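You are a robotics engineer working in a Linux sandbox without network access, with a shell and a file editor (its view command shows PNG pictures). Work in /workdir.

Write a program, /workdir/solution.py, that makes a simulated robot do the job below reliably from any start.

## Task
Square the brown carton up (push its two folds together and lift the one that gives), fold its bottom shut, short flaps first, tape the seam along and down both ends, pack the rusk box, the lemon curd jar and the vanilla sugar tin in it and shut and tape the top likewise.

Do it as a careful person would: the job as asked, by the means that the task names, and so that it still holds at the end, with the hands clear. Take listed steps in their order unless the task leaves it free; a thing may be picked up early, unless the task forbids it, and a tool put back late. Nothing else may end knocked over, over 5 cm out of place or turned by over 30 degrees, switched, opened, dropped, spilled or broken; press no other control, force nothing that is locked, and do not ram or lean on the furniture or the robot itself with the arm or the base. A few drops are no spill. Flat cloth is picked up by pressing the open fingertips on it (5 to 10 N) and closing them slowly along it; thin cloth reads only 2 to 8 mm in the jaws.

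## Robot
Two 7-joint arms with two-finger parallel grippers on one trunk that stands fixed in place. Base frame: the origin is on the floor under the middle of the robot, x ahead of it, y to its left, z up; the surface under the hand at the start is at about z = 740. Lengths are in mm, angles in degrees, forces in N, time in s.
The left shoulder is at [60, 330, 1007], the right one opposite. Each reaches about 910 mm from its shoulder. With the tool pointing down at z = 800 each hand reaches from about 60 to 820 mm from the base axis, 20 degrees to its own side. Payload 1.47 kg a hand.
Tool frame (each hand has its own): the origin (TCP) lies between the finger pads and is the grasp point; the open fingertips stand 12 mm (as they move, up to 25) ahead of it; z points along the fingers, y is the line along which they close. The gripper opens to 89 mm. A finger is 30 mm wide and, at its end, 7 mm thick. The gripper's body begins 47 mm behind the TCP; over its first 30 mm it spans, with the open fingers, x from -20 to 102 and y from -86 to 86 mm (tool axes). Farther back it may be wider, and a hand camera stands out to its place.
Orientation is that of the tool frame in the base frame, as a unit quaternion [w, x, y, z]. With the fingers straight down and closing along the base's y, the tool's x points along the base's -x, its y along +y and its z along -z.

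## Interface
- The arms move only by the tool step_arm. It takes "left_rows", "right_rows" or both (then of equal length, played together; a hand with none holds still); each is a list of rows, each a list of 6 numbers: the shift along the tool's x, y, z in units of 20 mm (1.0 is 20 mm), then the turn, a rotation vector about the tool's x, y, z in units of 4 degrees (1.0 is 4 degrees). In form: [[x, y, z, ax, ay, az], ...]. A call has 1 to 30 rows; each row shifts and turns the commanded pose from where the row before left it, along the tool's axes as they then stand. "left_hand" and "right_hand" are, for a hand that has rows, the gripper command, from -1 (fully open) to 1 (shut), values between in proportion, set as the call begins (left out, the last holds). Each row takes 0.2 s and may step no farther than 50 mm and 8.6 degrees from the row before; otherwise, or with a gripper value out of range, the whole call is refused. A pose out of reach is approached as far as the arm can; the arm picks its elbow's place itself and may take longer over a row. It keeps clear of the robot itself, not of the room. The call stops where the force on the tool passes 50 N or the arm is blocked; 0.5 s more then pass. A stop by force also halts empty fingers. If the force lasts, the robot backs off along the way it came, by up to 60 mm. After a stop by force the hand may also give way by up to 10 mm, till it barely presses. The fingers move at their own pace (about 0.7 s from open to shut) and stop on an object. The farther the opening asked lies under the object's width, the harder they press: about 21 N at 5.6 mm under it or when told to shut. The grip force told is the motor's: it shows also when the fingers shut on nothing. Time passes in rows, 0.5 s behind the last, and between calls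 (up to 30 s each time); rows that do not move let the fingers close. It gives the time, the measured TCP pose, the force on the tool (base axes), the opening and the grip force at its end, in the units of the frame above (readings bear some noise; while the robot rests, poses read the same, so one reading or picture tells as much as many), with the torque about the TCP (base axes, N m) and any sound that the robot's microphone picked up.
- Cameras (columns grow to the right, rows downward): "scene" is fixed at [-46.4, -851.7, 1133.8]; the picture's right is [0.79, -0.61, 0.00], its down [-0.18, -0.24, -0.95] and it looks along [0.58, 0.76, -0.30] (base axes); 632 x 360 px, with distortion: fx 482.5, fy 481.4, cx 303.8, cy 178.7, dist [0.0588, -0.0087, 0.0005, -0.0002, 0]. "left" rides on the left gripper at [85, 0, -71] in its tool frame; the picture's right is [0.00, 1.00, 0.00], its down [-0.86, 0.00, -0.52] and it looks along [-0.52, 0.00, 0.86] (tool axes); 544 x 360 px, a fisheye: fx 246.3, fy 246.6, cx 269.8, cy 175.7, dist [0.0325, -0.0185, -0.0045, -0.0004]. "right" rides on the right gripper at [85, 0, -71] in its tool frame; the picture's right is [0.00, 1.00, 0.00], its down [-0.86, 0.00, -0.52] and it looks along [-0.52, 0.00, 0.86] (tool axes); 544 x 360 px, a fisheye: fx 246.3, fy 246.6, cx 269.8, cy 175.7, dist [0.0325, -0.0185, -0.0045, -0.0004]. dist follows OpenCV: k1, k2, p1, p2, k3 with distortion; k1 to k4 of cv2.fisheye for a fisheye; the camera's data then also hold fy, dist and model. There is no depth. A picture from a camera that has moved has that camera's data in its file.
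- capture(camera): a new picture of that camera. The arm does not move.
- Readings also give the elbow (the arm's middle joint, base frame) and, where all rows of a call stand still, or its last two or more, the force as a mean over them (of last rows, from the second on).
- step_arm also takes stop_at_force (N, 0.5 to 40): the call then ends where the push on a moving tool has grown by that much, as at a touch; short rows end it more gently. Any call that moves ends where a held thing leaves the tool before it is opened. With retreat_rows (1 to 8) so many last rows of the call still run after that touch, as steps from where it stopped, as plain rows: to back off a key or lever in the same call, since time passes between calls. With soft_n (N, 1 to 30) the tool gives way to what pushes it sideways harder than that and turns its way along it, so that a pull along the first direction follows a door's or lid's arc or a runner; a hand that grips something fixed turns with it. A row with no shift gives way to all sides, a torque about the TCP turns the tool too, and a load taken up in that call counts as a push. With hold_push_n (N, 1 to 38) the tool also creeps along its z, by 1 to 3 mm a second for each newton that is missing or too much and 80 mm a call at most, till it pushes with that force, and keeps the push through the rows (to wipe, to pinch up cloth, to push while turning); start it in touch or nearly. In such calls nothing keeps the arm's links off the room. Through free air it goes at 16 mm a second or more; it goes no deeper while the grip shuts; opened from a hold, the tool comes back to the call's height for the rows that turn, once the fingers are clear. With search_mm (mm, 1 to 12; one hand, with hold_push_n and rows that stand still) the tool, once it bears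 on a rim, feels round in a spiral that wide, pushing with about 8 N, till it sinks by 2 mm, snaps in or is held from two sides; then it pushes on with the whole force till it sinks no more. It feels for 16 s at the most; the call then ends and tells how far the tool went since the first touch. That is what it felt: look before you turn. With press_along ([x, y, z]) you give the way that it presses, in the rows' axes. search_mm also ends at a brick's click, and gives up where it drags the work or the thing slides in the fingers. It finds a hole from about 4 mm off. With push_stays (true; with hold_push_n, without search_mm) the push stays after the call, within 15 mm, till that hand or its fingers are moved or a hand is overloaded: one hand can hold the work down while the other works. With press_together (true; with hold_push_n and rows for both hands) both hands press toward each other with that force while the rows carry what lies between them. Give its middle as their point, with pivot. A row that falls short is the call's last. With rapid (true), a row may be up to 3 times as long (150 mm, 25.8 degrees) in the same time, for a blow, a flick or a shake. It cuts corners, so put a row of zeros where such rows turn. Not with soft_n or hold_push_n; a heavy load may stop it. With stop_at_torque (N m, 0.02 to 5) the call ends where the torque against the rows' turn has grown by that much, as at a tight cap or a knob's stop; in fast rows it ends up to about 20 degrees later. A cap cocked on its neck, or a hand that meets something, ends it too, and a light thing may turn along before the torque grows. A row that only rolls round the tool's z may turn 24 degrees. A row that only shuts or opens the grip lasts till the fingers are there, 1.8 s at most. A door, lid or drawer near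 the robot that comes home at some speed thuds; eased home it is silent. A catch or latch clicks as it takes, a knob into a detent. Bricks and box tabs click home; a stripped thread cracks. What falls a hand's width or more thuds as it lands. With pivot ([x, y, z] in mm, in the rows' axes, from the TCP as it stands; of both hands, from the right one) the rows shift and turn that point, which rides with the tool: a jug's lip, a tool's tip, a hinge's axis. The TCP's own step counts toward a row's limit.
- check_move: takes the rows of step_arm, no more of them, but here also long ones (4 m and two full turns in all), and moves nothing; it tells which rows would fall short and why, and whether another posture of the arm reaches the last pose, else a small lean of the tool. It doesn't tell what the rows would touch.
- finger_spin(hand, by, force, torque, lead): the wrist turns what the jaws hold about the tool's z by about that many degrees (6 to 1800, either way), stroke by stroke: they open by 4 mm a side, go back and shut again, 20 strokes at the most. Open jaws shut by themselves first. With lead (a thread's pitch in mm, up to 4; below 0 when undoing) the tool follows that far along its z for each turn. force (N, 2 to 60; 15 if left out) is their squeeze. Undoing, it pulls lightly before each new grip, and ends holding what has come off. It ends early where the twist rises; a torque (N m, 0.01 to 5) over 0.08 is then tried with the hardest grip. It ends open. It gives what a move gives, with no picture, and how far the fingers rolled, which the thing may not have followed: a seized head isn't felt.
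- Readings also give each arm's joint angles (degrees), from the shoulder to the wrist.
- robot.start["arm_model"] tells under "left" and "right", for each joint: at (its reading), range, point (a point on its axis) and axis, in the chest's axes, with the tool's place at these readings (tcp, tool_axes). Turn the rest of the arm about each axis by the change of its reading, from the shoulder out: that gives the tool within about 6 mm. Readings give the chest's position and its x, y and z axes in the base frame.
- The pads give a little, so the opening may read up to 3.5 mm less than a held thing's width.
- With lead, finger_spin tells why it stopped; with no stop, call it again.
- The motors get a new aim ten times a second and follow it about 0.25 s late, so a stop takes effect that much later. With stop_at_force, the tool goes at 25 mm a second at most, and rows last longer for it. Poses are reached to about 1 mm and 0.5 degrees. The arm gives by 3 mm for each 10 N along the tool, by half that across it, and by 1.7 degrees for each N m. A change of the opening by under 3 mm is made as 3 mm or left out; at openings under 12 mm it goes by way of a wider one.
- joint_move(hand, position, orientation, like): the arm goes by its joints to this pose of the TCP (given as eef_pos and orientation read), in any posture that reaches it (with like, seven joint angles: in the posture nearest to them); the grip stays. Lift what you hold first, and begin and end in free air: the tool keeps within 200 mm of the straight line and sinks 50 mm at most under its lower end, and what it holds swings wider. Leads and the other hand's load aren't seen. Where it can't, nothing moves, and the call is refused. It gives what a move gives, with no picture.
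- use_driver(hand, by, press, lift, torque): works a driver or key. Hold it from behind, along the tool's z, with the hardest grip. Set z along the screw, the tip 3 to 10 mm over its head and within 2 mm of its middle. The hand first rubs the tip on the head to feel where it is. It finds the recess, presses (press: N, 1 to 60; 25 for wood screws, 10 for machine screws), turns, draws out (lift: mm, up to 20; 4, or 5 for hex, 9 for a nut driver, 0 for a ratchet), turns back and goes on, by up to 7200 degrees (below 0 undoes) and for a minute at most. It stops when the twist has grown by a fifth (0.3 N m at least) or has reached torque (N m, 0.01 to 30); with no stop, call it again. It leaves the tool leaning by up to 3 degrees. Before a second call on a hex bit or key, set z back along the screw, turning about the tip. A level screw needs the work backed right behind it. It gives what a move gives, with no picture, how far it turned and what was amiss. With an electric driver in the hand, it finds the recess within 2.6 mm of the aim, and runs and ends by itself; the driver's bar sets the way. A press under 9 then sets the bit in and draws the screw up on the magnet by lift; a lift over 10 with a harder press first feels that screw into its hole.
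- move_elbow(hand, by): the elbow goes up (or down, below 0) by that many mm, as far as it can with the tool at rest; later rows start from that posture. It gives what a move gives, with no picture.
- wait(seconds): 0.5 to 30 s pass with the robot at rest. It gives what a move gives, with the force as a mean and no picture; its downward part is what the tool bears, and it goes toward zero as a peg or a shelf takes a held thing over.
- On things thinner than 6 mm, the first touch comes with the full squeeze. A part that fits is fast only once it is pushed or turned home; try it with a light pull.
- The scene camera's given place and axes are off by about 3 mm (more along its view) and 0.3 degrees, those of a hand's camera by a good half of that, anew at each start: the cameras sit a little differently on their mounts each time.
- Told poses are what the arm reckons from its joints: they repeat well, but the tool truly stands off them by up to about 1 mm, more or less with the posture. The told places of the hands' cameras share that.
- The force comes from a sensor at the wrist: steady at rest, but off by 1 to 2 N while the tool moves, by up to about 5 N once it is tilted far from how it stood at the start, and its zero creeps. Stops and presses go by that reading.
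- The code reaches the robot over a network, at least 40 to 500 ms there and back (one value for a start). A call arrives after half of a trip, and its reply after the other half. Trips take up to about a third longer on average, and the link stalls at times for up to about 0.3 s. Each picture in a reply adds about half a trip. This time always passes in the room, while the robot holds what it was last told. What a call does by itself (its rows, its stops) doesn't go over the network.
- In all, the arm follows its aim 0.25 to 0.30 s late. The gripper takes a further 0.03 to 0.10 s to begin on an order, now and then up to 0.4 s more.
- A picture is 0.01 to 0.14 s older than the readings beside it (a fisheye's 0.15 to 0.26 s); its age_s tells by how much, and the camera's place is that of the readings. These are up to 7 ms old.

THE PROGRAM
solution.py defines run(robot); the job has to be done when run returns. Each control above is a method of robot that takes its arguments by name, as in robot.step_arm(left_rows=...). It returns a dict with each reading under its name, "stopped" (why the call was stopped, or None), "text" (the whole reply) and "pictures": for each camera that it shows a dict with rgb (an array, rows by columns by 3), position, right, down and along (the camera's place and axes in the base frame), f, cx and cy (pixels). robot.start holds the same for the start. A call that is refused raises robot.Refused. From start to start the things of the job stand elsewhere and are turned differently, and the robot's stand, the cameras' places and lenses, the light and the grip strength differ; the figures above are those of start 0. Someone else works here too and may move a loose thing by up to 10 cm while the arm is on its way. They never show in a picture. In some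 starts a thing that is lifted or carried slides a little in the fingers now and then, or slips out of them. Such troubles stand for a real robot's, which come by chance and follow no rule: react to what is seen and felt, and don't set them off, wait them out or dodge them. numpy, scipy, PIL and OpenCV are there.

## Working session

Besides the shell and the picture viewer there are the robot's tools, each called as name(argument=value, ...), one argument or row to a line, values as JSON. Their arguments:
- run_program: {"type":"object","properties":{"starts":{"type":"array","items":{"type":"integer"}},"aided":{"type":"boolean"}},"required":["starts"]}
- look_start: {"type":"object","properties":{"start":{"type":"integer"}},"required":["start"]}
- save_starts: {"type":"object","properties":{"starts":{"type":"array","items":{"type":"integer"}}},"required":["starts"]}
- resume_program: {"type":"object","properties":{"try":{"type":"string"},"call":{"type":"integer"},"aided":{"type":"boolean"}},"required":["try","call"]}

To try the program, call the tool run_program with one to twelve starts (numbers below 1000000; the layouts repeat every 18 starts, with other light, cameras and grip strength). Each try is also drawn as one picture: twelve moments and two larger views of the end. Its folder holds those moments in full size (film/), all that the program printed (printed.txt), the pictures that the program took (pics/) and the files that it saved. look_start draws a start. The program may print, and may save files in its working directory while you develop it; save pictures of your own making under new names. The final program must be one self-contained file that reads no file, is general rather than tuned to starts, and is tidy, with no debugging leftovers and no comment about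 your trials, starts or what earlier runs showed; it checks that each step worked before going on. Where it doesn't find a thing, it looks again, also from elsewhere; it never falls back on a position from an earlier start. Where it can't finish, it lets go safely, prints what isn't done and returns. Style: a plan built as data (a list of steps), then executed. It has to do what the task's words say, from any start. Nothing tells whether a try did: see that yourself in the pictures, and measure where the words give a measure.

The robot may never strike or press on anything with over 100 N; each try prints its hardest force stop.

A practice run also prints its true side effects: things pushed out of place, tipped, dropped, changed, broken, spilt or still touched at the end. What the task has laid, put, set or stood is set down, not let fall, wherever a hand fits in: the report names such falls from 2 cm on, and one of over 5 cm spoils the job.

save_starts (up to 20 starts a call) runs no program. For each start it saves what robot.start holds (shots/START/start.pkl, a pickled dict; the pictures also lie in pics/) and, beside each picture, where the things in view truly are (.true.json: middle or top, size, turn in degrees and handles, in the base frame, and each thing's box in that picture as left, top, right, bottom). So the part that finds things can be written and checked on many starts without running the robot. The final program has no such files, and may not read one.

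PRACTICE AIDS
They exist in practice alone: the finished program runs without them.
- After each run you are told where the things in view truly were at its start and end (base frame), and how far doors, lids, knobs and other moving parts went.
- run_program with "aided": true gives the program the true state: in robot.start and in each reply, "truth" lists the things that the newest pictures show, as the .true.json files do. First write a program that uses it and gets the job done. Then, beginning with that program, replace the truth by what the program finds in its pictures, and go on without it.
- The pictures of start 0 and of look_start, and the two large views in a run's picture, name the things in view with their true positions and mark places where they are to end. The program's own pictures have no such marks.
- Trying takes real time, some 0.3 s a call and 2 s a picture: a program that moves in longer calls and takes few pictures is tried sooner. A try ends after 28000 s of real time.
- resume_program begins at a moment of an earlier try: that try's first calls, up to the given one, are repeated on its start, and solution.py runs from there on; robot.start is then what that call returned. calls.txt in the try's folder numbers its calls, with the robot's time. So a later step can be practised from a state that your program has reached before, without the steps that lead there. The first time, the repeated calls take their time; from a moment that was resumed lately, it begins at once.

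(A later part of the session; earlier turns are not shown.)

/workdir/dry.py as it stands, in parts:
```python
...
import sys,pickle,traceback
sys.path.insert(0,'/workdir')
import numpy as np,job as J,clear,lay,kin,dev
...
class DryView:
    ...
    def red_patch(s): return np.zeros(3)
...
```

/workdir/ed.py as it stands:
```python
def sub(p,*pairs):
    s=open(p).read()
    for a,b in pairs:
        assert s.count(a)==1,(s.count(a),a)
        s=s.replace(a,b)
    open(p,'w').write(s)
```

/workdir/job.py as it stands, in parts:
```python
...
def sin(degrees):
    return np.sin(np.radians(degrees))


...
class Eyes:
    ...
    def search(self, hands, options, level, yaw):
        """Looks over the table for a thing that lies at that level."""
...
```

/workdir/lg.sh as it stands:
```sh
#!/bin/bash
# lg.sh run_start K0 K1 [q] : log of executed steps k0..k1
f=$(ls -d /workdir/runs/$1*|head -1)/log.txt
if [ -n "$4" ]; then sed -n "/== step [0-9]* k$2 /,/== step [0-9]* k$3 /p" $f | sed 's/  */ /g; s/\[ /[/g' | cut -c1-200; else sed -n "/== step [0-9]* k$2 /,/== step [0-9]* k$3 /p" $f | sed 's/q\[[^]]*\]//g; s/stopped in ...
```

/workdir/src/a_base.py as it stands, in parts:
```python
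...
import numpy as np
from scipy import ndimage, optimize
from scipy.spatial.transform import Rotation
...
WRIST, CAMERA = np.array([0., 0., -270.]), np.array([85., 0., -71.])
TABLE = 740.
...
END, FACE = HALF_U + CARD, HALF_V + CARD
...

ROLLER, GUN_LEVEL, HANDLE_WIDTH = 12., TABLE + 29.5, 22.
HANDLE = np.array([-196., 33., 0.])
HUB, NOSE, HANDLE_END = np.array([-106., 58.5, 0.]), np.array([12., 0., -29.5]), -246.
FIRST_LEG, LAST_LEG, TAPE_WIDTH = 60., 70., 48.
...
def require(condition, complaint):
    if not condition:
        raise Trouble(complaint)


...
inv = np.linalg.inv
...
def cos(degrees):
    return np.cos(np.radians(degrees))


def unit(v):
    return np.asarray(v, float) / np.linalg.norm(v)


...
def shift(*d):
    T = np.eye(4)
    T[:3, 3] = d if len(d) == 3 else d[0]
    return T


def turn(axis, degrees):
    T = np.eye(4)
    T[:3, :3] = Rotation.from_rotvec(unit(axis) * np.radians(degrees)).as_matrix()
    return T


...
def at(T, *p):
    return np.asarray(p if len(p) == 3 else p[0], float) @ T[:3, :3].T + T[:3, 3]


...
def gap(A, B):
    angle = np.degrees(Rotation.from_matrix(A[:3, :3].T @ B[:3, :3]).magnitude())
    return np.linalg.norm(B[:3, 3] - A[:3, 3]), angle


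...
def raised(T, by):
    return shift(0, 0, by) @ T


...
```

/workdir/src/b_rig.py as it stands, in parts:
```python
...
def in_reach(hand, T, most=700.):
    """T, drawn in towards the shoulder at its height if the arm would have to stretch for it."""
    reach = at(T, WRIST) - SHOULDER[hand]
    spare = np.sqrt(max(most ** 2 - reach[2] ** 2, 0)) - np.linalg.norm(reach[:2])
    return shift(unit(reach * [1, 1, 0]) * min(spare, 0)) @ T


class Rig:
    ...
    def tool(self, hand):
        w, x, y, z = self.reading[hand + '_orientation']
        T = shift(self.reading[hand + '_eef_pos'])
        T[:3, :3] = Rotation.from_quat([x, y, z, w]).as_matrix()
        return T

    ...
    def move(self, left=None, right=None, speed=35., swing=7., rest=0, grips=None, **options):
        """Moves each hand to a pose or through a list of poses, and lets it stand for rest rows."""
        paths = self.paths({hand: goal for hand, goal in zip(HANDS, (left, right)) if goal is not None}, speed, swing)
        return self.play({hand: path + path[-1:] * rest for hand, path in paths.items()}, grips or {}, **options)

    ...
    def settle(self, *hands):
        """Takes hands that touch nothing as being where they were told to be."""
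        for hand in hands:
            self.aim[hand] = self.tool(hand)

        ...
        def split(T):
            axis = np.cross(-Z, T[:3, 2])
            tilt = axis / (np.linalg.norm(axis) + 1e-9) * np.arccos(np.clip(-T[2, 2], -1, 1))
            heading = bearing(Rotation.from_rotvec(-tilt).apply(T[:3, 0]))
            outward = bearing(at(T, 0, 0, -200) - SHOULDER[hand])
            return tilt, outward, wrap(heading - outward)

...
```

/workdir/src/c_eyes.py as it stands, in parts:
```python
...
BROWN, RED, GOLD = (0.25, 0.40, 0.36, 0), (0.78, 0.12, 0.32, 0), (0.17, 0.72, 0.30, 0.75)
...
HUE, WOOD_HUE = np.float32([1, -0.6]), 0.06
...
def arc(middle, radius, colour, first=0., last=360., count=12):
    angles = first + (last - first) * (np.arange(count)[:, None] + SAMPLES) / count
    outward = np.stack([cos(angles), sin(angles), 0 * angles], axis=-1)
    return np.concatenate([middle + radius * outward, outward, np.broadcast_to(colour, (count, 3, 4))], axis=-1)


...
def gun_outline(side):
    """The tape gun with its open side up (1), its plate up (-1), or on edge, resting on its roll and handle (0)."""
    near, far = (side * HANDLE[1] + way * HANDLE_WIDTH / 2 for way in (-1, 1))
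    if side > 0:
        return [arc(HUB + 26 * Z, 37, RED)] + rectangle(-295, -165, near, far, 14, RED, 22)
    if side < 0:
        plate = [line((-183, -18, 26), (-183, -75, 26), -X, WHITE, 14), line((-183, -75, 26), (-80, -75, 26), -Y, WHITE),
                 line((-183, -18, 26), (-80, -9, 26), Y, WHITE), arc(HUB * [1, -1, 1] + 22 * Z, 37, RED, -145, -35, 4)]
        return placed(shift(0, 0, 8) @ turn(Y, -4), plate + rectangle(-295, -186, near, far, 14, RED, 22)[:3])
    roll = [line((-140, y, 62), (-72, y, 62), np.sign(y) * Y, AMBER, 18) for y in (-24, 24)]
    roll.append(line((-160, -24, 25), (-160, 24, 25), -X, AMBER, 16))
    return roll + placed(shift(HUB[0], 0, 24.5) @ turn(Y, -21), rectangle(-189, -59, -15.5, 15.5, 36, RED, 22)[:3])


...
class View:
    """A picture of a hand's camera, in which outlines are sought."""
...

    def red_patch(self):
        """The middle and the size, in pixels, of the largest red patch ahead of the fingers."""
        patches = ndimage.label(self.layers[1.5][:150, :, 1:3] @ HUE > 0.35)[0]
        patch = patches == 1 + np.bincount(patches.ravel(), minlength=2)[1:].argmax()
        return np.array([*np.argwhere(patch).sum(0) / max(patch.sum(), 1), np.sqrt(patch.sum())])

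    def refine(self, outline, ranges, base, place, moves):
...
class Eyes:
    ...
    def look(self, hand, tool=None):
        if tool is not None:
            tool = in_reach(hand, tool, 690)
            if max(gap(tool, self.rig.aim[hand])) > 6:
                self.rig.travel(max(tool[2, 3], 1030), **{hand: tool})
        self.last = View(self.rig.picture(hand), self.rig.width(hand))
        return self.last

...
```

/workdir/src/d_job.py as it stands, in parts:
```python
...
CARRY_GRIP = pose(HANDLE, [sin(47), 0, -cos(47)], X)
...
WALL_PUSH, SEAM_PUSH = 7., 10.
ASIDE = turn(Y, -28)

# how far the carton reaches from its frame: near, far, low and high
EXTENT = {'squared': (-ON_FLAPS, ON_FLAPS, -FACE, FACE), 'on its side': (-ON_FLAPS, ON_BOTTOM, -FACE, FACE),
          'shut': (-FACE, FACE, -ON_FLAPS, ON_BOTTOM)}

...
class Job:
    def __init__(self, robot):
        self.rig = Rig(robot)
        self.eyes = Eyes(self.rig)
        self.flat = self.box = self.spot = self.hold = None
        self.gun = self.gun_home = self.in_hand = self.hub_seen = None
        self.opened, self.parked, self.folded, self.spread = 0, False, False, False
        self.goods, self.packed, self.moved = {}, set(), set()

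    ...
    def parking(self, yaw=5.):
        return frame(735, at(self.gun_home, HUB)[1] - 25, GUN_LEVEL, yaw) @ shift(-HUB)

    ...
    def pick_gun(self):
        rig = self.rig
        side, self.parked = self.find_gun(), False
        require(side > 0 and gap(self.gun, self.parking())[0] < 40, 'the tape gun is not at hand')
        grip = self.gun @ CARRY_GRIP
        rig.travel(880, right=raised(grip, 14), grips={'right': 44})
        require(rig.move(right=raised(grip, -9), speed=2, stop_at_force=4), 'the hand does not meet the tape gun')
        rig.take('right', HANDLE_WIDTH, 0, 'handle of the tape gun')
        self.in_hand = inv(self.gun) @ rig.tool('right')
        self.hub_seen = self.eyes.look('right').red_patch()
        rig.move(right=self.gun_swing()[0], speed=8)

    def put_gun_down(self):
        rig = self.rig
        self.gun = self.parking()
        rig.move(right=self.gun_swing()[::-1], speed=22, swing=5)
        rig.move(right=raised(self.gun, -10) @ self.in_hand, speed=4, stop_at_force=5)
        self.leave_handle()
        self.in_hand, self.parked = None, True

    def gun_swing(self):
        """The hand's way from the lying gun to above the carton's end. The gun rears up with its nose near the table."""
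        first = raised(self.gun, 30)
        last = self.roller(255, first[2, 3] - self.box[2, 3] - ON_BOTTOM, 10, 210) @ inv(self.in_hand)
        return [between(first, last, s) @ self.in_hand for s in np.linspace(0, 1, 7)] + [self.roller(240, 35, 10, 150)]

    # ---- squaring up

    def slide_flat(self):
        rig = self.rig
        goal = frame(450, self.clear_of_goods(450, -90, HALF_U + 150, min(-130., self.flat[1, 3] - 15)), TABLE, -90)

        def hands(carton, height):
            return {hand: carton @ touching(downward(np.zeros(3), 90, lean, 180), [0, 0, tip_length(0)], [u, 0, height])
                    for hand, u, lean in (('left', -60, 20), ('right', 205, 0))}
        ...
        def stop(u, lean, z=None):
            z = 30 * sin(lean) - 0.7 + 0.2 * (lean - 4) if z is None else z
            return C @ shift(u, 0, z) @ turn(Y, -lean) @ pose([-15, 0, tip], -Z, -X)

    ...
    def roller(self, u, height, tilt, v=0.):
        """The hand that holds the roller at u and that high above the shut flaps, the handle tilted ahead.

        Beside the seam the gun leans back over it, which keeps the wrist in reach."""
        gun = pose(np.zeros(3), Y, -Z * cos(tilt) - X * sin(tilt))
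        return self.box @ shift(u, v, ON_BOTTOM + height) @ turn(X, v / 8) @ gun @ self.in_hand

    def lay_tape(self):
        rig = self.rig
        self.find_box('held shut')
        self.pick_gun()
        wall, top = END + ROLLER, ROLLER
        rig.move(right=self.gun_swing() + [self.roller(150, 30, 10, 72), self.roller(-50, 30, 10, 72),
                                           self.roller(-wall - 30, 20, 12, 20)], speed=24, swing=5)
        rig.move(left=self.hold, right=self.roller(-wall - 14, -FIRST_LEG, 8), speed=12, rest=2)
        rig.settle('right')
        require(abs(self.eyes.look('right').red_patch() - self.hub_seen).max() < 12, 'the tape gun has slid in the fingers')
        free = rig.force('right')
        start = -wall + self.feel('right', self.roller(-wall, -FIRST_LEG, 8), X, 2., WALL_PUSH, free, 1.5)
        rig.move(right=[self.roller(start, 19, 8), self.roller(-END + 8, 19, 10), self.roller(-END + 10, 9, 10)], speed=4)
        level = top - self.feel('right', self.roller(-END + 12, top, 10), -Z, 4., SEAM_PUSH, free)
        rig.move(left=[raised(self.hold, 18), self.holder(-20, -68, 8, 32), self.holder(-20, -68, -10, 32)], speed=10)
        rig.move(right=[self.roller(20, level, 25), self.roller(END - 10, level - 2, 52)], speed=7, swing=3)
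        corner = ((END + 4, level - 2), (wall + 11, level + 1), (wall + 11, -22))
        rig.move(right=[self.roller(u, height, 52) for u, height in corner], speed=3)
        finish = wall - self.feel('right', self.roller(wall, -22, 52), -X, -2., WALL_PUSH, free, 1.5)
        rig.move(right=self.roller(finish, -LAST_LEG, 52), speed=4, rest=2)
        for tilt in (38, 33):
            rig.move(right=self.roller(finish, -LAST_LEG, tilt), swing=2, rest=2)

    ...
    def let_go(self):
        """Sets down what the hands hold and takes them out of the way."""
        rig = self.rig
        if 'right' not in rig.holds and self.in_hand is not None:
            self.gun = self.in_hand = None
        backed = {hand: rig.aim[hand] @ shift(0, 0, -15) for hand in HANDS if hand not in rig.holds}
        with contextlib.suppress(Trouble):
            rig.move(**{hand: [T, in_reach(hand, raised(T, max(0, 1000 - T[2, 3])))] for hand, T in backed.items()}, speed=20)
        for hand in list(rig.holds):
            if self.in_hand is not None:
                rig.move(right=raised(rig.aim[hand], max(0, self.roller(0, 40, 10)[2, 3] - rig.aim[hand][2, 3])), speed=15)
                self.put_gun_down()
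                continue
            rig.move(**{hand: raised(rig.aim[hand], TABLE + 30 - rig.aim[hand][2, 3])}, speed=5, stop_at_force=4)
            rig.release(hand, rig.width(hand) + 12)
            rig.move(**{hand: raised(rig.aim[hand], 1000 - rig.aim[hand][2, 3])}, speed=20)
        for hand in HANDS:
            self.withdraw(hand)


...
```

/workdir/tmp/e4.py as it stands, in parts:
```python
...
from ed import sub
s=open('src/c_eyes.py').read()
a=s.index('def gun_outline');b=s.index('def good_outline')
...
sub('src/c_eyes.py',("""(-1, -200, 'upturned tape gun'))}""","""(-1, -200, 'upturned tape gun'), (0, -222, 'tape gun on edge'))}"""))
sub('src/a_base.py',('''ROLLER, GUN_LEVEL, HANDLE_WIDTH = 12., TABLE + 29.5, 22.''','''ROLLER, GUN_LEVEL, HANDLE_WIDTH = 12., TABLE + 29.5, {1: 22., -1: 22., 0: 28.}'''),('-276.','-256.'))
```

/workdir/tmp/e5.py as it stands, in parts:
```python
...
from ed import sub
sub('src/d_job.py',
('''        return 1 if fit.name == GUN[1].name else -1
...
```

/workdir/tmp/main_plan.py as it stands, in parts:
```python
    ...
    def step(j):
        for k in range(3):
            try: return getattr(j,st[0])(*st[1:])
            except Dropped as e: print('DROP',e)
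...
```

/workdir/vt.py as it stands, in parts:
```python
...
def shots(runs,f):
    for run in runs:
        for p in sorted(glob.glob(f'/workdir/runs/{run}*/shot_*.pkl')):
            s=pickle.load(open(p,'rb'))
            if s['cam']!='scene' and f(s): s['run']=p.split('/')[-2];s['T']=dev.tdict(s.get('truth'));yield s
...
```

```bash
cd /workdir && grep -n "optimize" src/*.py; cat > tmp/e1.py <<'E'
import sys;sys.path.insert(0,'/workdir')
from ed import sub
sub('src/c_eyes.py',
('''    def red_patch(self):
        """The middle and the size, in pixels, of the largest red patch ahead of the fingers."""
        patches = ndimage.label(self.layers[1.5][:150, :, 1:3] @ HUE > 0.35)[0]
        patch = patches == 1 + np.bincount(patches.ravel(), minlength=2)[1:].argmax()
        return np.array([*np.argwhere(patch).sum(0) / max(patch.sum(), 1), np.sqrt(patch.sum())])
''','''    def red_disc(self, radius, normal):
        """The middle of the red disc ahead of the fingers, judged by its place and size in the picture."""
        picture, patches = self.picture, ndimage.label(self.layers[1.5][:150, :, 1:3] @ HUE > 0.35)[0]
        pixels = np.argwhere(patches == 1 + np.bincount(patches.ravel(), minlength=2)[1:].argmax())
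        require(len(pixels) > 3000, 'the hub of the tape gun is not seen')
        aside = (pixels.mean(0)[::-1] - [picture['cx'], picture['cy']]) / picture['f']
        angle = np.linalg.norm(aside)
        ray = self.axes @ [*aside * np.sinc(angle / np.pi), np.cos(angle)]
        return picture['position'] + ray * picture['f'] * radius * np.sqrt(np.pi * abs(ray @ normal) / len(pixels))
'''),
("arc(HUB + 26 * Z, 37, RED)","arc(HUB + 26 * Z, HUB_RADIUS, RED)"),
("arc(HUB * [1, -1, 1] + 22 * Z, 37, RED","arc(HUB * [1, -1, 1] + 22 * Z, HUB_RADIUS, RED"))
sub('src/a_base.py',
("ROLLER, GUN_LEVEL, HANDLE_WIDTH = 12., TABLE + 29.5, 22.","ROLLER, HUB_RADIUS, HANDLE_WIDTH, GUN_LEVEL = 12., 37., 22., TABLE + 29.5"),
("from scipy import ndimage, optimize","from scipy import ndimage"))
sub('src/d_job.py',
("ASIDE = turn(Y, -28)\n","""ASIDE = turn(Y, -28)

# the roller's way round the holding hand to the carton's left end: u, height, tilt and v
CROSSING = ((150, 30, 10, 72), (-50, 30, 10, 72), (-END - ROLLER - 30, 20, 12, 20))
"""),
("self.gun = self.gun_home = self.in_hand = self.hub_seen = None","self.gun = self.gun_home = self.in_hand = self.as_taken = None"),
('''        self.in_hand = inv(self.gun) @ rig.tool('right')
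        self.hub_seen = self.eyes.look('right').red_patch()
        rig.move(right=self.gun_swing()[0], speed=8)

    def put_gun_down(self):
        rig = self.rig
        self.gun = self.parking()
        rig.move(right=self.gun_swing()[::-1], speed=22, swing=5)
''','''        self.in_hand = inv(self.gun) @ rig.tool('right')
        self.as_taken = self.in_hand, self.see_hub()
        rig.move(right=self.gun_swing()[0], speed=8)
        rig.move(right=self.gun_swing(), speed=24, swing=5)

    def see_hub(self):
        """Where the hub of the held gun lies from the fingers, along the gun's axes."""
        view, gun = self.eyes.look('right'), self.rig.tool('right') @ inv(CARRY_GRIP)
        return at(inv(gun), view.red_disc(HUB_RADIUS, gun[:3, 2]))

    def gun_sits_well(self):
        """Allows for how far the gun has slid in the fingers, and tells whether that is little enough to tape with it."""
        in_hand, hub = self.as_taken
        slide = (self.see_hub() - hub) * [1, 0, 1]
        self.in_hand = shift(-slide) @ in_hand
        return np.linalg.norm(slide) < 12

    def put_gun_down(self):
        rig = self.rig
        with contextlib.suppress(Trouble):
            self.gun_sits_well()
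        self.gun, u = self.parking(), at(inv(self.box) @ rig.aim['right'] @ inv(self.in_hand), 0, 0, 0)[0]
        way = self.gun_swing() + [self.roller(*stop) for stop in CROSSING if stop[0] > u - 30]
        nearest = int(np.argmin([gap(T, rig.aim['right'])[0] for T in way]))
        rig.move(right=[in_reach('right', T) for T in way[nearest::-1]], speed=22, swing=5)
'''),
('''        self.pick_gun()
        wall, top = END + ROLLER, ROLLER
        rig.move(right=self.gun_swing() + [self.roller(150, 30, 10, 72), self.roller(-50, 30, 10, 72),
                                           self.roller(-wall - 30, 20, 12, 20)], speed=24, swing=5)
        rig.move(left=self.hold, right=self.roller(-wall - 14, -FIRST_LEG, 8), speed=12, rest=2)
        rig.settle('right')
        require(abs(self.eyes.look('right').red_patch() - self.hub_seen).max() < 12, 'the tape gun has slid in the fingers')
''','''        self.pick_gun()
        if not self.gun_sits_well():
            self.put_gun_down()
            self.pick_gun()
            require(self.gun_sits_well(), 'the tape gun keeps sliding in the fingers')
        wall, top = END + ROLLER, ROLLER
        rig.move(right=[self.roller(*stop) for stop in CROSSING], speed=24, swing=5)
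        rig.move(left=self.hold, right=self.roller(-wall - 14, -FIRST_LEG, 8), speed=12, rest=2)
        rig.settle('right')
        require(self.gun_sits_well(), 'the tape gun has slid in the fingers')
'''),
('''        if 'right' not in rig.holds and self.in_hand is not None:
            self.gun = self.in_hand = None
''','''        if self.in_hand is not None and 'right' in rig.holds:
            self.put_gun_down()
        elif self.in_hand is not None:
            self.gun = self.in_hand = None
'''),
('''            if self.in_hand is not None:
                rig.move(right=raised(rig.aim[hand], max(0, self.roller(0, 40, 10)[2, 3] - rig.aim[hand][2, 3])), speed=15)
                self.put_gun_down()
                continue
''',''))
E
python tmp/e1.py && ./build.sh && cat > tmp/slide.py <<'E'
import sys;sys.path.insert(0,'/workdir')
from vt import *
def tool_of(pic):
    R=np.column_stack([pic[a] for a in('right','down','along')]);C=np.column_stack([[0,1,0],unit([-.857,0,-.515]),unit([-.515,0,.857])])
    T=np.eye(4);T[:3,:3]=R@C.T;T[:3,3]=pic['position']-T[:3,:3]@CAMERA;return T
p0=0
for s in shots(sys.argv[1:],lambda s:'lay_tape' in s['tag'] and abs(s['pic'].get('w',0)-22)<3):
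    pic=s['pic'];G=tool_of(pic)@inv(CARRY_GRIP);p=at(inv(G),View(pic,22).red_disc(37,G[:3,2]))
    if G[2,2]<.9: print(s['run'],s['n'],p.round(1),(p-p0).round(1))
    p0=p
E
python tmp/slide.py 067 060; ./lg.sh 067_start44 22 30 | grep -v "SEE.*gun" | head -70; cat dry.py | head -70
```

```text
src/a_base.py:15:from scipy import ndimage, optimize
067_start36 142 [-108.7   58.8   20.3] [-0.3 -0.   0.5]
067_start36 369 [-111.5   58.7   24.3] [-0.3  0.   0.4]
067_start37 128 [-113.2   57.    27.5] [-0.1  0.   0.1]
067_start37 354 [-112.9   56.9   27.7] [-0.2  0.1  0.2]
067_start38 131 [-112.3   57.    26.8] [-0.1  0.1  0.3]
067_start38 352 [-109.4   57.2   24.7] [ 3.4  0.3 -2. ]
067_start39 131 [-108.1   57.9   26. ] [ 6.1 -0.  -1.5]
067_start39 353 [-114.1   57.9   27.9] [-0.1  0.1  0.2]
067_start41 127 [-112.    56.2   26.1] [-0.1  0.1  0.3]
067_start41 346 [-111.9   56.2   26.4] [0.  0.1 0.2]
067_start42 137 [-104.4   59.4    0.1] [  6.7   1.5 -25.5]
067_start43 133 [-113.6   60.3   27.9] [-0.2 -0.1  0.5]
067_start43 355 [-114.5   60.4   28.2] [-0.1 -0.3  0.5]
067_start44 143 [-106.9   58.2   20.4] [-0.  0.  0.]
067_start44 367 [-107.8   58.2   21.4] [ 0.  0. -0.]
067_start45 139 [-114.6   57.4   27.7] [-0.2 -0.1  0.5]
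067_start45 421 [-108.2   58.     1.6] [  7.    1.2 -25.6]
060_start1 120 [-106.7   58.6   21.5] [-0.2 -0.1  0.2]
060_start1 354 [-105.5   58.4   20.7] [ 0.2  0.2 -0.4]
060_start14 119 [-114.2   57.5   26.6] [-0.1  0.1  0.2]
060_start14 321 [-109.1   57.3   26.7] [ 5.1 -0.2  0.2]
060_start15 126 [-112.9   58.6   26.8] [-0.1 -0.   0.2]
060_start15 337 [-113.8   58.6   27. ] [-0.2  0.   0.3]
060_start3 125 [-113.4   59.5   28.3] [-0.1  0.   0.2]
060_start3 328 [-114.6   59.6   28.1] [-0.2  0.   0.3]
060_start6 125 [-115.4   57.6   27.7] [-0.1  0.1  0.1]
060_start6 333 [-112.3   57.4   27.2] [ 2.8 -0.3 -0.1]
== step 22 k22 (resume call 348) tape the top seam and both ends
 #349 s9 r:[358 -231 1058] F[0.1 0.9 0.6] w0 
 SEE#351 held shut 0.43 [421 -169 793] -95 err [-2.4 -2.7 -0.2] skew=3 | btf=90 ftf=86 ltf=90 lw=92 rtf=90 0.3s
 #352 s13 r:[591 -517 1031] F[0.1 0.6 1. ] w0 
 #353 s4 r:[590 -517 995] F[0.1 0.7 1. ] w0 
 #356 s7 r:[649 -513 880] F[0.4 0.8 0.8] w44 
 #357 s10 r:[649 -514 784] F[0.7 0.6 1.4] w44 
 #358 s12 r:[648 -513 768] F[-0.9 0.9 3.2] w44 S 11 (right hand): the force on the tool changed by as much as was asked; the
 #359 s1 r:[649 -513 769] F[1.1 -0.1 3.6] w22 
 #362 s4 r:[650 -512 798] F[0.7 1. -2.9] w22 
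 ! hands 63 at row 40/43 gun-left 24 at 36
 #363 s30 r:[450 -300 1071] F[-0.5 0.5 -4.6] w22 
 #364 s13 r:[445 -23 1062] F[-0.2 0.9 -4.6] w22 
 #365 s9 l:[412 -194 870] F[-2.8 4.9 14.5] w0 r:[433 -24 982] F[-0.5 1. -4.8] w22 
 #368 s8 r:[433 -40 985] F[-0.4 2.6 -4.6] w22 
 #369 s4 r:[432 -44 985] F[-0.3 4.3 -4.4] w22 
 #370 s4 r:[432 -49 986] F[0. 6.4 -5.3] w22 
 #371 s3 r:[432 -51 986] F[0.3 7.1 -4.6] w22 
 ! hands 34 at row 0/26 gun-left 19 at 22
 #372 s26 r:[431 -66 1059] F[-0.5 3.5 4.2] w22 
 ! hands 39 at row 0/3 gun-left 19 at 0
 #373 s3 r:[430 -68 1059] F[-0.4 4.4 4.9] w22 
 ! hands 36 at row 0/13 gun-left 16 at 4
 #374 s13 l:[357 -134 870] F[-2.6 7.3 17.4] w0 
 ! hands 75 at row 0/50 gun-left 14 at 18
 #375 s30 r:[411 -273 1042] F[-2.2 1.9 7.6] w22 
 #376 s20 r:[399 -405 1000] F[-1.7 0.4 1.5] w22 
 #377 s23 r:[395 -442 978] F[-4.4 -11.3 13.2] w22 
 #378 s5 r:[396 -436 980] F[-4. -16.9 17.3] w22 
 #379 s4 r:[396 -438 977] F[-2.7 -9. 11.7] w22 
 #380 s4 r:[396 -440 976] F[-2. -3.3 7.4] w22 
 #381 s3 r:[396 -439 976] F[-1.9 -5.5 8.6] w22 
 #382 s14 r:[395 -450 935] F[-4. -28.7 25.3] w33 
 #383 s9 r:[400 -407 964] F[-3.2 -21.3 25.5] w36 
 #384 s5 r:[402 -396 976] F[-4.2 -28.8 38. ] w36 
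== step 23 k23 (resume call 384) put the tape gun down
 #385 s19 r:[401 -388 1043] F[-0.9 1. -5.4] w22 
 #386 s10 l:[374 -5 982] F[0.3 0.9 1.3] w0 
 #387 s28 r:[649 -511 800] F[0.2 0.8 -3.1] w22 
 #388 s10 r:[648 -512 772] F[0.5 0.4 -0.9] w22 S 10 (right hand): the force on the tool changed by as much as was asked; the
 #389 s1 r:[648 -511 772] F[0.7 0.7 1.2] w45 
 #390 s2 r:[648 -511 841] F[0.6 0.5 0.9] w45 
 #391 s26 l:[399 500 1030] F[0.4 0.5 1.5] w0 
 #392 t946 move0 l:[399 500 1030] F[0.7 0.7 1.3] w0 
== step 24 k24 (resume call 392) have the tape gun out of the way
== step 25 k25 (resume call 392) check the tape on the top
 #393 s17 r:[356 -163 1058] F[0.4 0.5 0.8] w45 
 SEE#395 shut 0.55 [424 -143 793] -88 err [-3.6 -3.8 -0.4] skew=2 | btf=90 ftf=90 ltf=90 lw=92 rtf=90 0.5s
 #396 s13 l:[352 126 958] F[0.4 0.5 0.6] w0 r:[366 -415 956] F[0.1 0.9 0.7] w45 
 SEE#400 tape 0.77 [424 -143 793] -88 aside=0 | 0.0s
 SEE#400 tape 0.77 [424 -143 793] -88 aside=2 | 0.0s
 SEE#400 tape 0.49 [424 -143 793] -88 aside=2 | 0.0s
== step 26 k26 (resume call 396) put the tape gun back
 #401 s8 r:[589 -518 1031] F[0.1 1. 0.7] w45 
 #402 s4 r:[588 -518 994] F[0. 0.6 0.8] w45 
 #405 s7 r:[635 -512 1030] F[-0.4 0.4 0.9] w50 
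 #406 s21 r:[635 -512 830] F[-0.4 0.7 0.6] w50 
 #409 s7 r:[639 -512 770] F[-0.4 0.5 0.9] w50 
 #410 s1 r:[638 -512 770] F[-1. 0.9 1.2] w22 
 #411 s12 r:[475 -495 770] F[-0.3 0.2 0.4] w22 
 #412 s1 r:[475 -495 770] F[-0.2 0.6 0.3] w45 
 #413 s2 r:[475 -495 840] F[-0.4 0.7 0.1] w45 
== step 27 k27 (resume call 413) take the hands clear
 #414 s17 l:[398 499 1030] F[0.3 0.3 1.1] w0 r:[401 -500 1030] F[-0.2 0.6 0.4] w45 
== end; undone 0
"""kinematic dry run of the plan on the 18 layouts: clearances and reach (dev only)"""
import sys,pickle,traceback
sys.path.insert(0,'/workdir')
import numpy as np,job as J,clear,lay,kin,dev
from job import *
def boxdist(P,T,half):
    Q=abs(at(inv(T),P))-half
    return (np.linalg.norm(np.maximum(Q,0),axis=1)+np.minimum(Q.max(1),0)).min()
class Fake:
    class Refused(Exception): pass
    def __init__(s,n):
        s.start=pickle.load(open(f'/workdir/shots/{n}/start.pkl','rb'));s.T=lay.things(n);s.tag=''
        c=s.T['brown carton']['centre']
        s.T.setdefault('red tape gun',dict(centre=[460,c[1]-380,770],yaw=5))
        s.T.setdefault('carton leaflet',dict(centre=[c[0]+300,c[1]+200,873],yaw=-90))
class DryView:
    def __init__(s,job,w=0): s.job=job
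    def red_patch(s): return np.zeros(3)
    def find(s,sought,guess,reach,swing):
        job=s.job;T=job.rig.robot.T;n=sought.name;pose=guess;score=1;fig={k:v[0] for k,v in sought.figures.items()}
        if n in GOODS:
            c=T[n];pose=frame(*c['centre'][:2],BOARD,c['yaw'])
            if reach==170 and job.last_packed==n: pose=guess
        elif n=='flat' and job.flat is None: c=T['brown carton'];pose=frame(*c['centre'][:2],TABLE,c['yaw'])
        elif n=='tape gun' and job.gun is None: c=T['red tape gun'];pose=frame(*c['centre'][:2],GUN_LEVEL,c['yaw'])@shift(141.5,-50.5,0)
        elif n in('upturned tape gun','half open','ajar') or n=='shut' and 'long' in job.now: score=0
        elif n=='spread flaps': score=0
        elif n=='spread': score=1 if job.spread else 0
        elif n=="open": score=0 if job.spread or "short" in job.now and job.rig.aim["left"][2,3]<1100 and job.rig.width("left")<5 else 1.2
        return Fit(n,pose,fig,score)
def twist(h,T,q):
    axis=np.cross(-Z,T[:3,2]);tilt=axis/(np.linalg.norm(axis)+1e-9)*np.arccos(np.clip(-T[2,2],-1,1))
    t=-SIDE[h]*(bearing(Rotation.from_rotvec(-tilt).apply(T[:3,0]))-bearing(at(T,0,0,-200)-SHOULDER[h]))
    q=q.copy();q[6]+=wrap(t-q[6]);return q
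def links(h,T,swivel):
    S=SHOULDER[h];W=at(T,0,0,-270);d=np.linalg.norm(W-S);a=(W-S)/d;l1,l2=298,min(425,max(400,d-290));p=(d*d+l1*l1-l2*l2)/2/d
    up=unit(Z-a*a[2]);E=S+p*a+np.sqrt(max(l1*l1-p*p,0))*(cos(swivel)*up+sin(swivel)*np.cross(a,up))
    pts=[S,E,W,at(T,0,0,-100)];return np.vstack([np.linspace(a,b,12) for a,b in zip(pts,pts[1:])])
def armgap(T):
    return min(np.linalg.norm(links('left',T['left'],-s)[:,None]-links('right',T['right'],s)[None],axis=-1).min() for s in (-15,0))
def dry(n,plan,only=None):
    R=Fake(n);job=J.Job(R);rig=job.rig;rig.picture=lambda h:job;J.View=DryView;job.spread=False;job.last_packed=None;bend=job.bend_long_flaps
    def bent(a,b,c): bend(a,b,c);job.spread=b<-50
    job.bend_long_flaps=bent;rig.reading=dict(R.start)
    arms={h:kin.Arm(R.start,h) for h in HANDS};q={h:arms[h].q0.copy() for h in HANDS};W={h:89 for h in HANDS}
    rig.tool=lambda h:rig.aim[h];rig.joints=lambda h:q[h];rig.width=lambda h:W[h];rig.force=lambda h:np.zeros(3);rig.torque=lambda h:np.zeros(3)
    J.require=lambda c,m:None
    job.feel=lambda hand,place,d,o,w,f,g=0:(rig.move(**{hand:shift(o*(job.box[:3,:3]@d))@place}),o)[1]
    worst={};st=dict(step='',rows=0,travel=False);tr=rig.travel
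    def travel(*a,**k):
        st['travel']=True
        try: return tr(*a,**k)
        finally: st['travel']=False
    rig.travel=travel
    def note(kind,val,limit):
        if val<limit:
            f=[x for x in traceback.extract_stack() if x.filename.endswith('job.py') and x.name not in('move','travel','play','grip')]
            key=(st['step'],kind,f[-1].name+':'+str(f[-1].lineno) if f else '');worst[key]=min(worst.get(key,1e9),val)
    L=R.T['carton leaflet'];LT=frame(*L['centre'][:2],740,L['yaw'])@shift(0,-96,0)@turn(X,-27)@shift(0,0,148)
    def play(paths,grips,**o):
        cnt=len(next(iter(paths.values())));st['rows']+=cnt+3*(1+cnt//30);W.update(grips)
        for k in [*range(1,cnt,2),cnt-1]:
            T={h:paths[h][k] if h in paths else rig.aim[h] for h in HANDS}
            note('hands',clear.hands(T['left'],W['left'],T['right'],W['right']),12)
            note('arms',armgap(T),150)
            for h in paths:
                P=at(T[h],clear.outline(int(W[h]/5)*5))
                if h=='right' and job.in_hand is not None:
                    G=at(T['right']@inv(job.in_hand),clear.GUN);P=np.vstack([P,G])
                    note('gun-left',clear.tree(int(W['left']/5)*5).query(at(inv(T['left']),G))[0].min(),12)
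```

```bash
cd /workdir && cat > tmp/ends.py <<'E'
import sys,glob,re
for run in sys.argv[1:]:
  for f in sorted(glob.glob(f'/workdir/runs/{run}*/log.txt')):
    L=open(f).read().split('\n');cur=None;buf=[]
    for l in L:
        if l.startswith('=='):
            if cur and len(buf)>12:
                i=max(k for k,b in enumerate(buf) if b[0]==30)
                print(f.split('/')[-2][:3]+'_'+f.split('/')[-2][9:],cur,' | '.join(f"{b[0]}:{b[1]} w{b[2]}".replace(' w22','') for b in buf[i:]))
            cur=l.split()[2] if 'seam' in l else None;buf=[]
        m=re.search(r'step(\d+) .*r:\[[^]]*\] F\[([^]]*)\] w(\d+)',l)
        if cur and m: buf.append((int(m[1]),','.join(str(round(float(x))) for x in m[2].split()[1:]),m[3]))
E
python tmp/ends.py 067 060 059 058
```

```text
067_36 8 30:0,8 | 20:0,3 | 23:-1,-4 | 5:-6,-2 | 3:-7,-2 | 14:-7,-2 | 9:-15,3 | 5:-20,9
067_36 22 30:1,8 | 20:0,3 | 22:0,-3 | 5:-2,-2 | 4:-6,-2 | 3:-6,-2 | 3:-8,0 | 14:-7,-2 | 9:-14,3 | 5:-19,10
067_37 8 30:1,8 | 20:0,2 | 22:0,-4 | 5:-2,-4 | 4:-5,-3 | 3:-8,-2 | 3:-6,-3 | 14:-7,-2 | 9:-14,2 | 5:-15,5
067_37 22 30:0,10 | 20:1,3 | 22:0,-4 | 5:0,-4 | 4:-3,-3 | 4:-6,-2 | 14:-6,-2 | 9:-11,0 | 5:-17,6
067_38 8 30:1,8 | 20:1,2 | 22:0,-5 | 5:-2,-4 | 4:-6,-3 | 14:-5,-3 | 9:-10,0 | 5:-13,4
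067_38 22 30:1,8 | 20:0,2 | 23:0,-4 | 5:-1,-4 | 4:-5,-3 | 4:-7,-2 | 14:-8,-2 | 9:-12,1 | 5:-16,6
067_39 8 30:1,8 | 20:0,3 | 24:-1,-3 | 5:-5,-2 | 4:-8,0 | 14:-8,0 | 9:-16,4 | 5:-19,9
067_39 22 30:0,9 | 20:0,4 | 21:0,-3 | 5:0,-3 | 4:-4,-2 | 4:-7,-1 | 14:-7,0 | 9:-13,3 | 5:-18,8
067_41 8 30:0,7 | 20:-1,3 | 23:-1,-4 | 5:-2,-4 | 4:-6,-2 | 14:-6,-2 | 9:-13,1 | 5:-17,6
067_41 22 30:1,9 | 20:-1,2 | 23:-1,-4 | 5:-1,-4 | 4:-5,-2 | 4:-7,-1 | 14:-7,-2 | 9:-14,3 | 5:-18,8
067_42 8 30:0,-3 | 15:0,-2 | 10:0,-2 | 1:0,0 w44 | 2:0,0 w44 | 10:0,-1 w44
067_43 8 30:1,7 | 20:1,2 | 22:0,-4 | 5:-3,-2 | 4:-7,-1 | 14:-8,-1 | 9:-14,2 | 5:-14,5
067_43 22 30:0,9 | 20:0,4 | 21:0,-4 | 5:-3,-3 | 4:-6,-2 | 14:-7,-2 | 9:-14,2 | 5:-18,7
067_44 8 30:2,5 | 20:1,0 | 24:1,-5 | 5:-4,-3 | 4:-6,-2 | 14:-5,-3 | 9:-14,1 | 5:-16,6
067_44 22 30:2,8 | 20:0,2 | 23:-11,13 | 5:-17,17 | 4:-9,12 | 4:-3,7 | 3:-6,9 | 14:-29,25 w33 | 9:-21,26 w36 | 5:-29,38 w36
067_45 8 30:1,8 | 20:0,2 | 22:0,-4 | 5:-2,-3 | 4:-6,-2 | 14:-6,-3 | 9:-12,1 | 5:-15,6
067_45 22 30:3,25
060_1 8 30:0,8 | 20:0,1 | 23:0,-3 | 5:-4,-2 | 4:-8,0 | 3:-6,-2 | 14:-6,-2 | 9:-14,3 | 5:-17,7
060_1 22 30:1,9 | 20:0,3 | 23:0,-3 | 5:-3,-2 | 4:-6,-1 | 14:-7,0 | 9:-12,3 | 5:-17,8
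060_14 8 30:2,5 | 20:1,0 | 22:0,-6 | 5:0,-6 | 4:-4,-5 | 3:-7,-4 | 14:-7,-4 | 9:-13,0 | 5:-17,4
060_14 22 30:2,4 | 20:0,-1 | 23:1,-6 | 5:-2,-6 | 4:-6,-4 | 14:-6,-4 | 9:-13,0 | 5:-17,5
060_15 8 30:2,8 | 20:0,3 | 22:0,-4 | 5:-2,-4 | 4:-6,-2 | 14:-6,-2 | 9:-11,1 | 5:-14,5
060_15 22 30:2,8 | 20:1,2 | 22:0,-4 | 5:-2,-3 | 4:-5,-2 | 3:-7,-2 | 14:-6,-2 | 9:-13,2 | 5:-18,8
060_3 8 30:1,8 | 20:0,2 w23 | 22:-1,-4 | 5:-1,-5 | 4:-4,-3 | 4:-7,-3 | 14:-7,-2 | 9:-15,2 w23 | 5:-19,9 w23
060_3 22 30:1,8 | 20:0,3 | 21:0,-4 | 5:0,-3 | 4:-3,-3 | 4:-7,-2 | 14:-6,-2 w23 | 9:-14,4 w23 | 5:-17,9 w24
060_6 8 30:2,7 | 20:1,2 | 22:1,-5 | 5:-1,-4 | 4:-5,-2 | 4:-7,-2 | 14:-8,-2 | 9:-13,2 | 5:-14,3
060_6 22 30:2,6 | 20:2,0 | 23:1,-5 | 5:0,-5 | 4:-3,-4 | 4:-7,-2 | 14:-6,-3 | 9:-13,1 | 5:-17,6 w23
059_10 8 30:2,7 | 20:1,1 | 23:0,-4 | 5:-2,-3 | 4:-6,-2 | 14:-6,-2 | 9:-14,2 | 5:-16,5
059_11 8 30:0,10 | 20:0,5 | 22:-1,-1 | 5:-4,-1 | 4:-8,1 | 14:-8,0 | 9:-16,4 | 5:-20,10
059_12 8 30:-1,9 | 20:-1,2 | 23:-2,-3 | 5:-3,-2 | 4:-8,-1 | 14:-7,-1 | 9:-14,2 | 5:-16,7
059_13 8 30:2,9 | 20:2,3 | 21:1,-3 | 5:1,-3 | 4:-2,-3 | 4:-7,-1 | 14:-6,-1 | 9:-11,2 | 5:-16,9
059_7 8 30:1,8 | 20:1,1 | 23:0,-4 | 5:-1,-4 | 4:-6,-2 | 14:-6,-2 | 9:-13,2 | 5:-17,9 w23
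059_7 8 30:1,6 | 20:0,1 | 23:0,-4 | 5:-2,-3 | 4:-7,-1 | 14:-6,-2 | 9:-13,2 | 5:-16,7 w23
059_8 8 30:1,7 | 20:1,2 | 23:0,-4 | 5:-4,-4 | 4:-8,-2 | 14:-7,-2 | 9:-13,1 | 5:-15,6
058_0 8 30:3,8 | 20:3,2 | 19:2,-5 | 4:-1,-4 | 4:-6,-3 | 14:-5,-4 | 9:-15,2 w23 | 5:-19,11 w24
058_16 8 30:3,10 | 20:2,5 | 18:2,6 | 6:2,4 | 6:2,-2
058_2 8 30:1,8 | 20:1,2 | 19:0,-4 | 4:-2,-4 | 4:-7,-2 | 14:-6,-2 | 9:-13,1 | 5:-14,6
058_4 8 30:1,-4 | 17:1,-4 | 12:0,-2 | 1:1,2 w44 | 2:1,0 w44 | 18:1,0 w44
058_4 8 30:2,8 | 20:1,3 | 18:0,-4 | 4:-3,-2 | 4:-7,-1 | 14:-6,-2 | 9:-12,2 | 5:-16,7
058_5 8 30:2,9 | 20:1,3 | 19:-12,15 | 4:-18,19 | 4:-10,14 | 4:-6,11 | 3:-8,12 | 14:-19,21 w35 | 9:-16,19 w39 | 5:-14,18 w40
058_9 8 30:0,-5 | 8:1,-6 | 12:1,-4 | 1:1,0 w44 | 2:1,-2 w44 | 18:0,0 w44
058_9 8 30:2,11 | 20:2,4 | 19:1,-1 | 4:-2,0 | 4:-6,1 | 14:-5,0 | 9:-12,5 | 5:-12,8
```

```bash
cd /workdir && cat > tmp/ends2.py <<'E'
import sys,glob,re
import numpy as np
for run in sys.argv[1:]:
  for f in sorted(glob.glob(f'/workdir/runs/{run}*/log.txt')):
    L=open(f).read().split('\n');cur=None;buf=[]
    for l in L:
        if l.startswith('=='):
            if cur and len(buf)>15:
                i=max(k for k,b in enumerate(buf) if b[0]==30);j=[k for k,b in enumerate(buf) if b[3]][0]
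                s=lambda b:f"{b[1][0]:.0f},{b[1][1]:.0f},{b[1][2]:.0f}({b[2][0]:.0f},{b[2][1]:.0f})"
                print(f.split('/')[-2][:3]+'_'+f.split('/')[-2][9:],cur,err,'L',s([b for b in buf[j+1:i] if b[0]<16][0]),s(buf[[k for k in range(j+1,i) if buf[k][0]>16][0]-1]),'R',s(buf[i+1]),s(buf[i+2]),s(buf[-4]),s(buf[-3]),'after',after(L,l))
            cur=l.split()[2] if 'seam' in l else None;buf=[]
        def after(L,l):
            for x in L[L.index(l):]:
                m=re.search(r'SEE#\d+ shut \S+ \[([^]]*)\] (\S+) err \[([^]]*)\]',x)
                if m: d=np.array(m[1].split(),float)-B;e=np.array(m[3].split(),float);return f'{d@U-e[0]+e0[0]:.0f},{d@V-e[1]+e0[1]:.0f},{float(m[2])-yaw:.0f}'
        m=re.search(r'held shut \S+ \[([^]]*)\] (\S+) err \[([^]]*)\]',l)
        if m: B=np.array(m[1].split(),float);yaw=float(m[2]);a=np.radians(yaw);U=np.array([np.cos(a),np.sin(a),0]);V=np.array([-U[1],U[0],0]);e0=np.array(m[3].split(),float);err=','.join(f'{x:.0f}' for x in e0)
        m=re.search(r'step(\d+) .*r:\[([^]]*)\] F\[([^]]*)\] w(\d+)',l)
        if cur and m and 'B' in dir():
            p=np.array(m[2].split(),float)-B;F=np.array(m[3].split(),float)
            buf.append((int(m[1]),(p@U,p@V,p[2]),(F@U,F[2]),' l:' in l))
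E
python tmp/ends2.py 067 060 059 058; python tapes.py 067_start44 058_start5
```

```text
067_36 8 -2,-1,-0 L -129,2,192(-2,-4) -117,3,192(-6,-4) R 237,1,208(0,3) 269,0,178(1,-4) 262,1,178(8,-2) 261,1,131(7,-2) after -0,2,0
067_36 22 -1,-2,1 L -128,-0,194(-2,-3) -120,-1,194(-6,-4) R 237,-1,207(-0,3) 272,-3,179(1,-3) 257,-2,179(8,-0) 257,-1,131(7,-2) after 0,3,1
067_37 8 -0,2,0 L -130,-2,192(-3,-4) -120,-2,193(-7,-4) R 235,1,206(0,2) 268,0,179(-0,-4) 255,0,179(6,-3) 256,2,131(7,-2) after -3,1,1
067_37 22 -1,1,0 L -129,-1,193(-3,-4) -122,-1,193(-6,-4) R 239,-3,205(-1,3) 272,-3,179(0,-4) 255,-2,179(7,-2) 255,-2,133(6,-2) after 0,2,1
067_38 8 -1,1,-0 L -128,-2,194(-3,-4) -119,-1,194(-6,-4) R 239,-1,206(-1,2) 271,-2,179(0,-5) 260,-1,180(6,-3) 259,-1,132(5,-3) after 1,2,0
067_38 22 -2,1,-0 L -130,-0,193(-2,-4) -121,-1,194(-6,-4) R 239,-5,207(0,2) 271,-4,180(1,-4) 256,-4,181(7,-2) 256,-4,134(8,-2) after -2,2,1
067_39 8 -3,2,0 L -128,-2,193(-2,-3) -118,-3,193(-6,-3) R 239,-3,208(0,3) 273,-2,176(1,-3) 262,-2,177(8,-0) 262,-2,130(8,-0) after -2,0,1
067_39 22 -2,3,0 L -129,-2,194(-3,-3) -121,-2,194(-6,-4) R 239,1,203(-0,4) 271,1,179(0,-3) 255,1,180(7,-1) 254,1,132(7,-0) after 1,1,1
067_41 8 0,0,-0 L -130,-2,193(-3,-4) -121,-2,194(-6,-4) R 239,-4,208(2,3) 272,-4,178(1,-4) 258,-4,179(7,-2) 258,-4,132(6,-2) after 2,1,0
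067_41 22 0,-1,-0 L -130,0,193(-2,-4) -121,-1,195(-5,-4) R 239,-1,208(1,2) 272,-2,180(1,-4) 257,-1,181(8,-1) 256,-1,133(7,-2) after 2,2,1Traceback (most recent call last):
  File "/workdir/tmp/ends2.py", line 11, in <module>
    print(f.split('/')[-2][:3]+'_'+f.split('/')[-2][9:],cur,err,'L',s([b for b in buf[j+1:i] if b[0]<16][0]),s(buf[[k for k in range(j+1,i) if buf[k][0]>16][0]-1]),'R',s(buf[i+1]),s(buf[i+2]),s(buf[-4]),s(buf[-3]),'after',after(L,l))
                                                                                                                   ~~~~~~~~~~~~~~~~~~~~~~~~~~~~~~~~~~~~~~~~~^^^
IndexError: list index out of range
```

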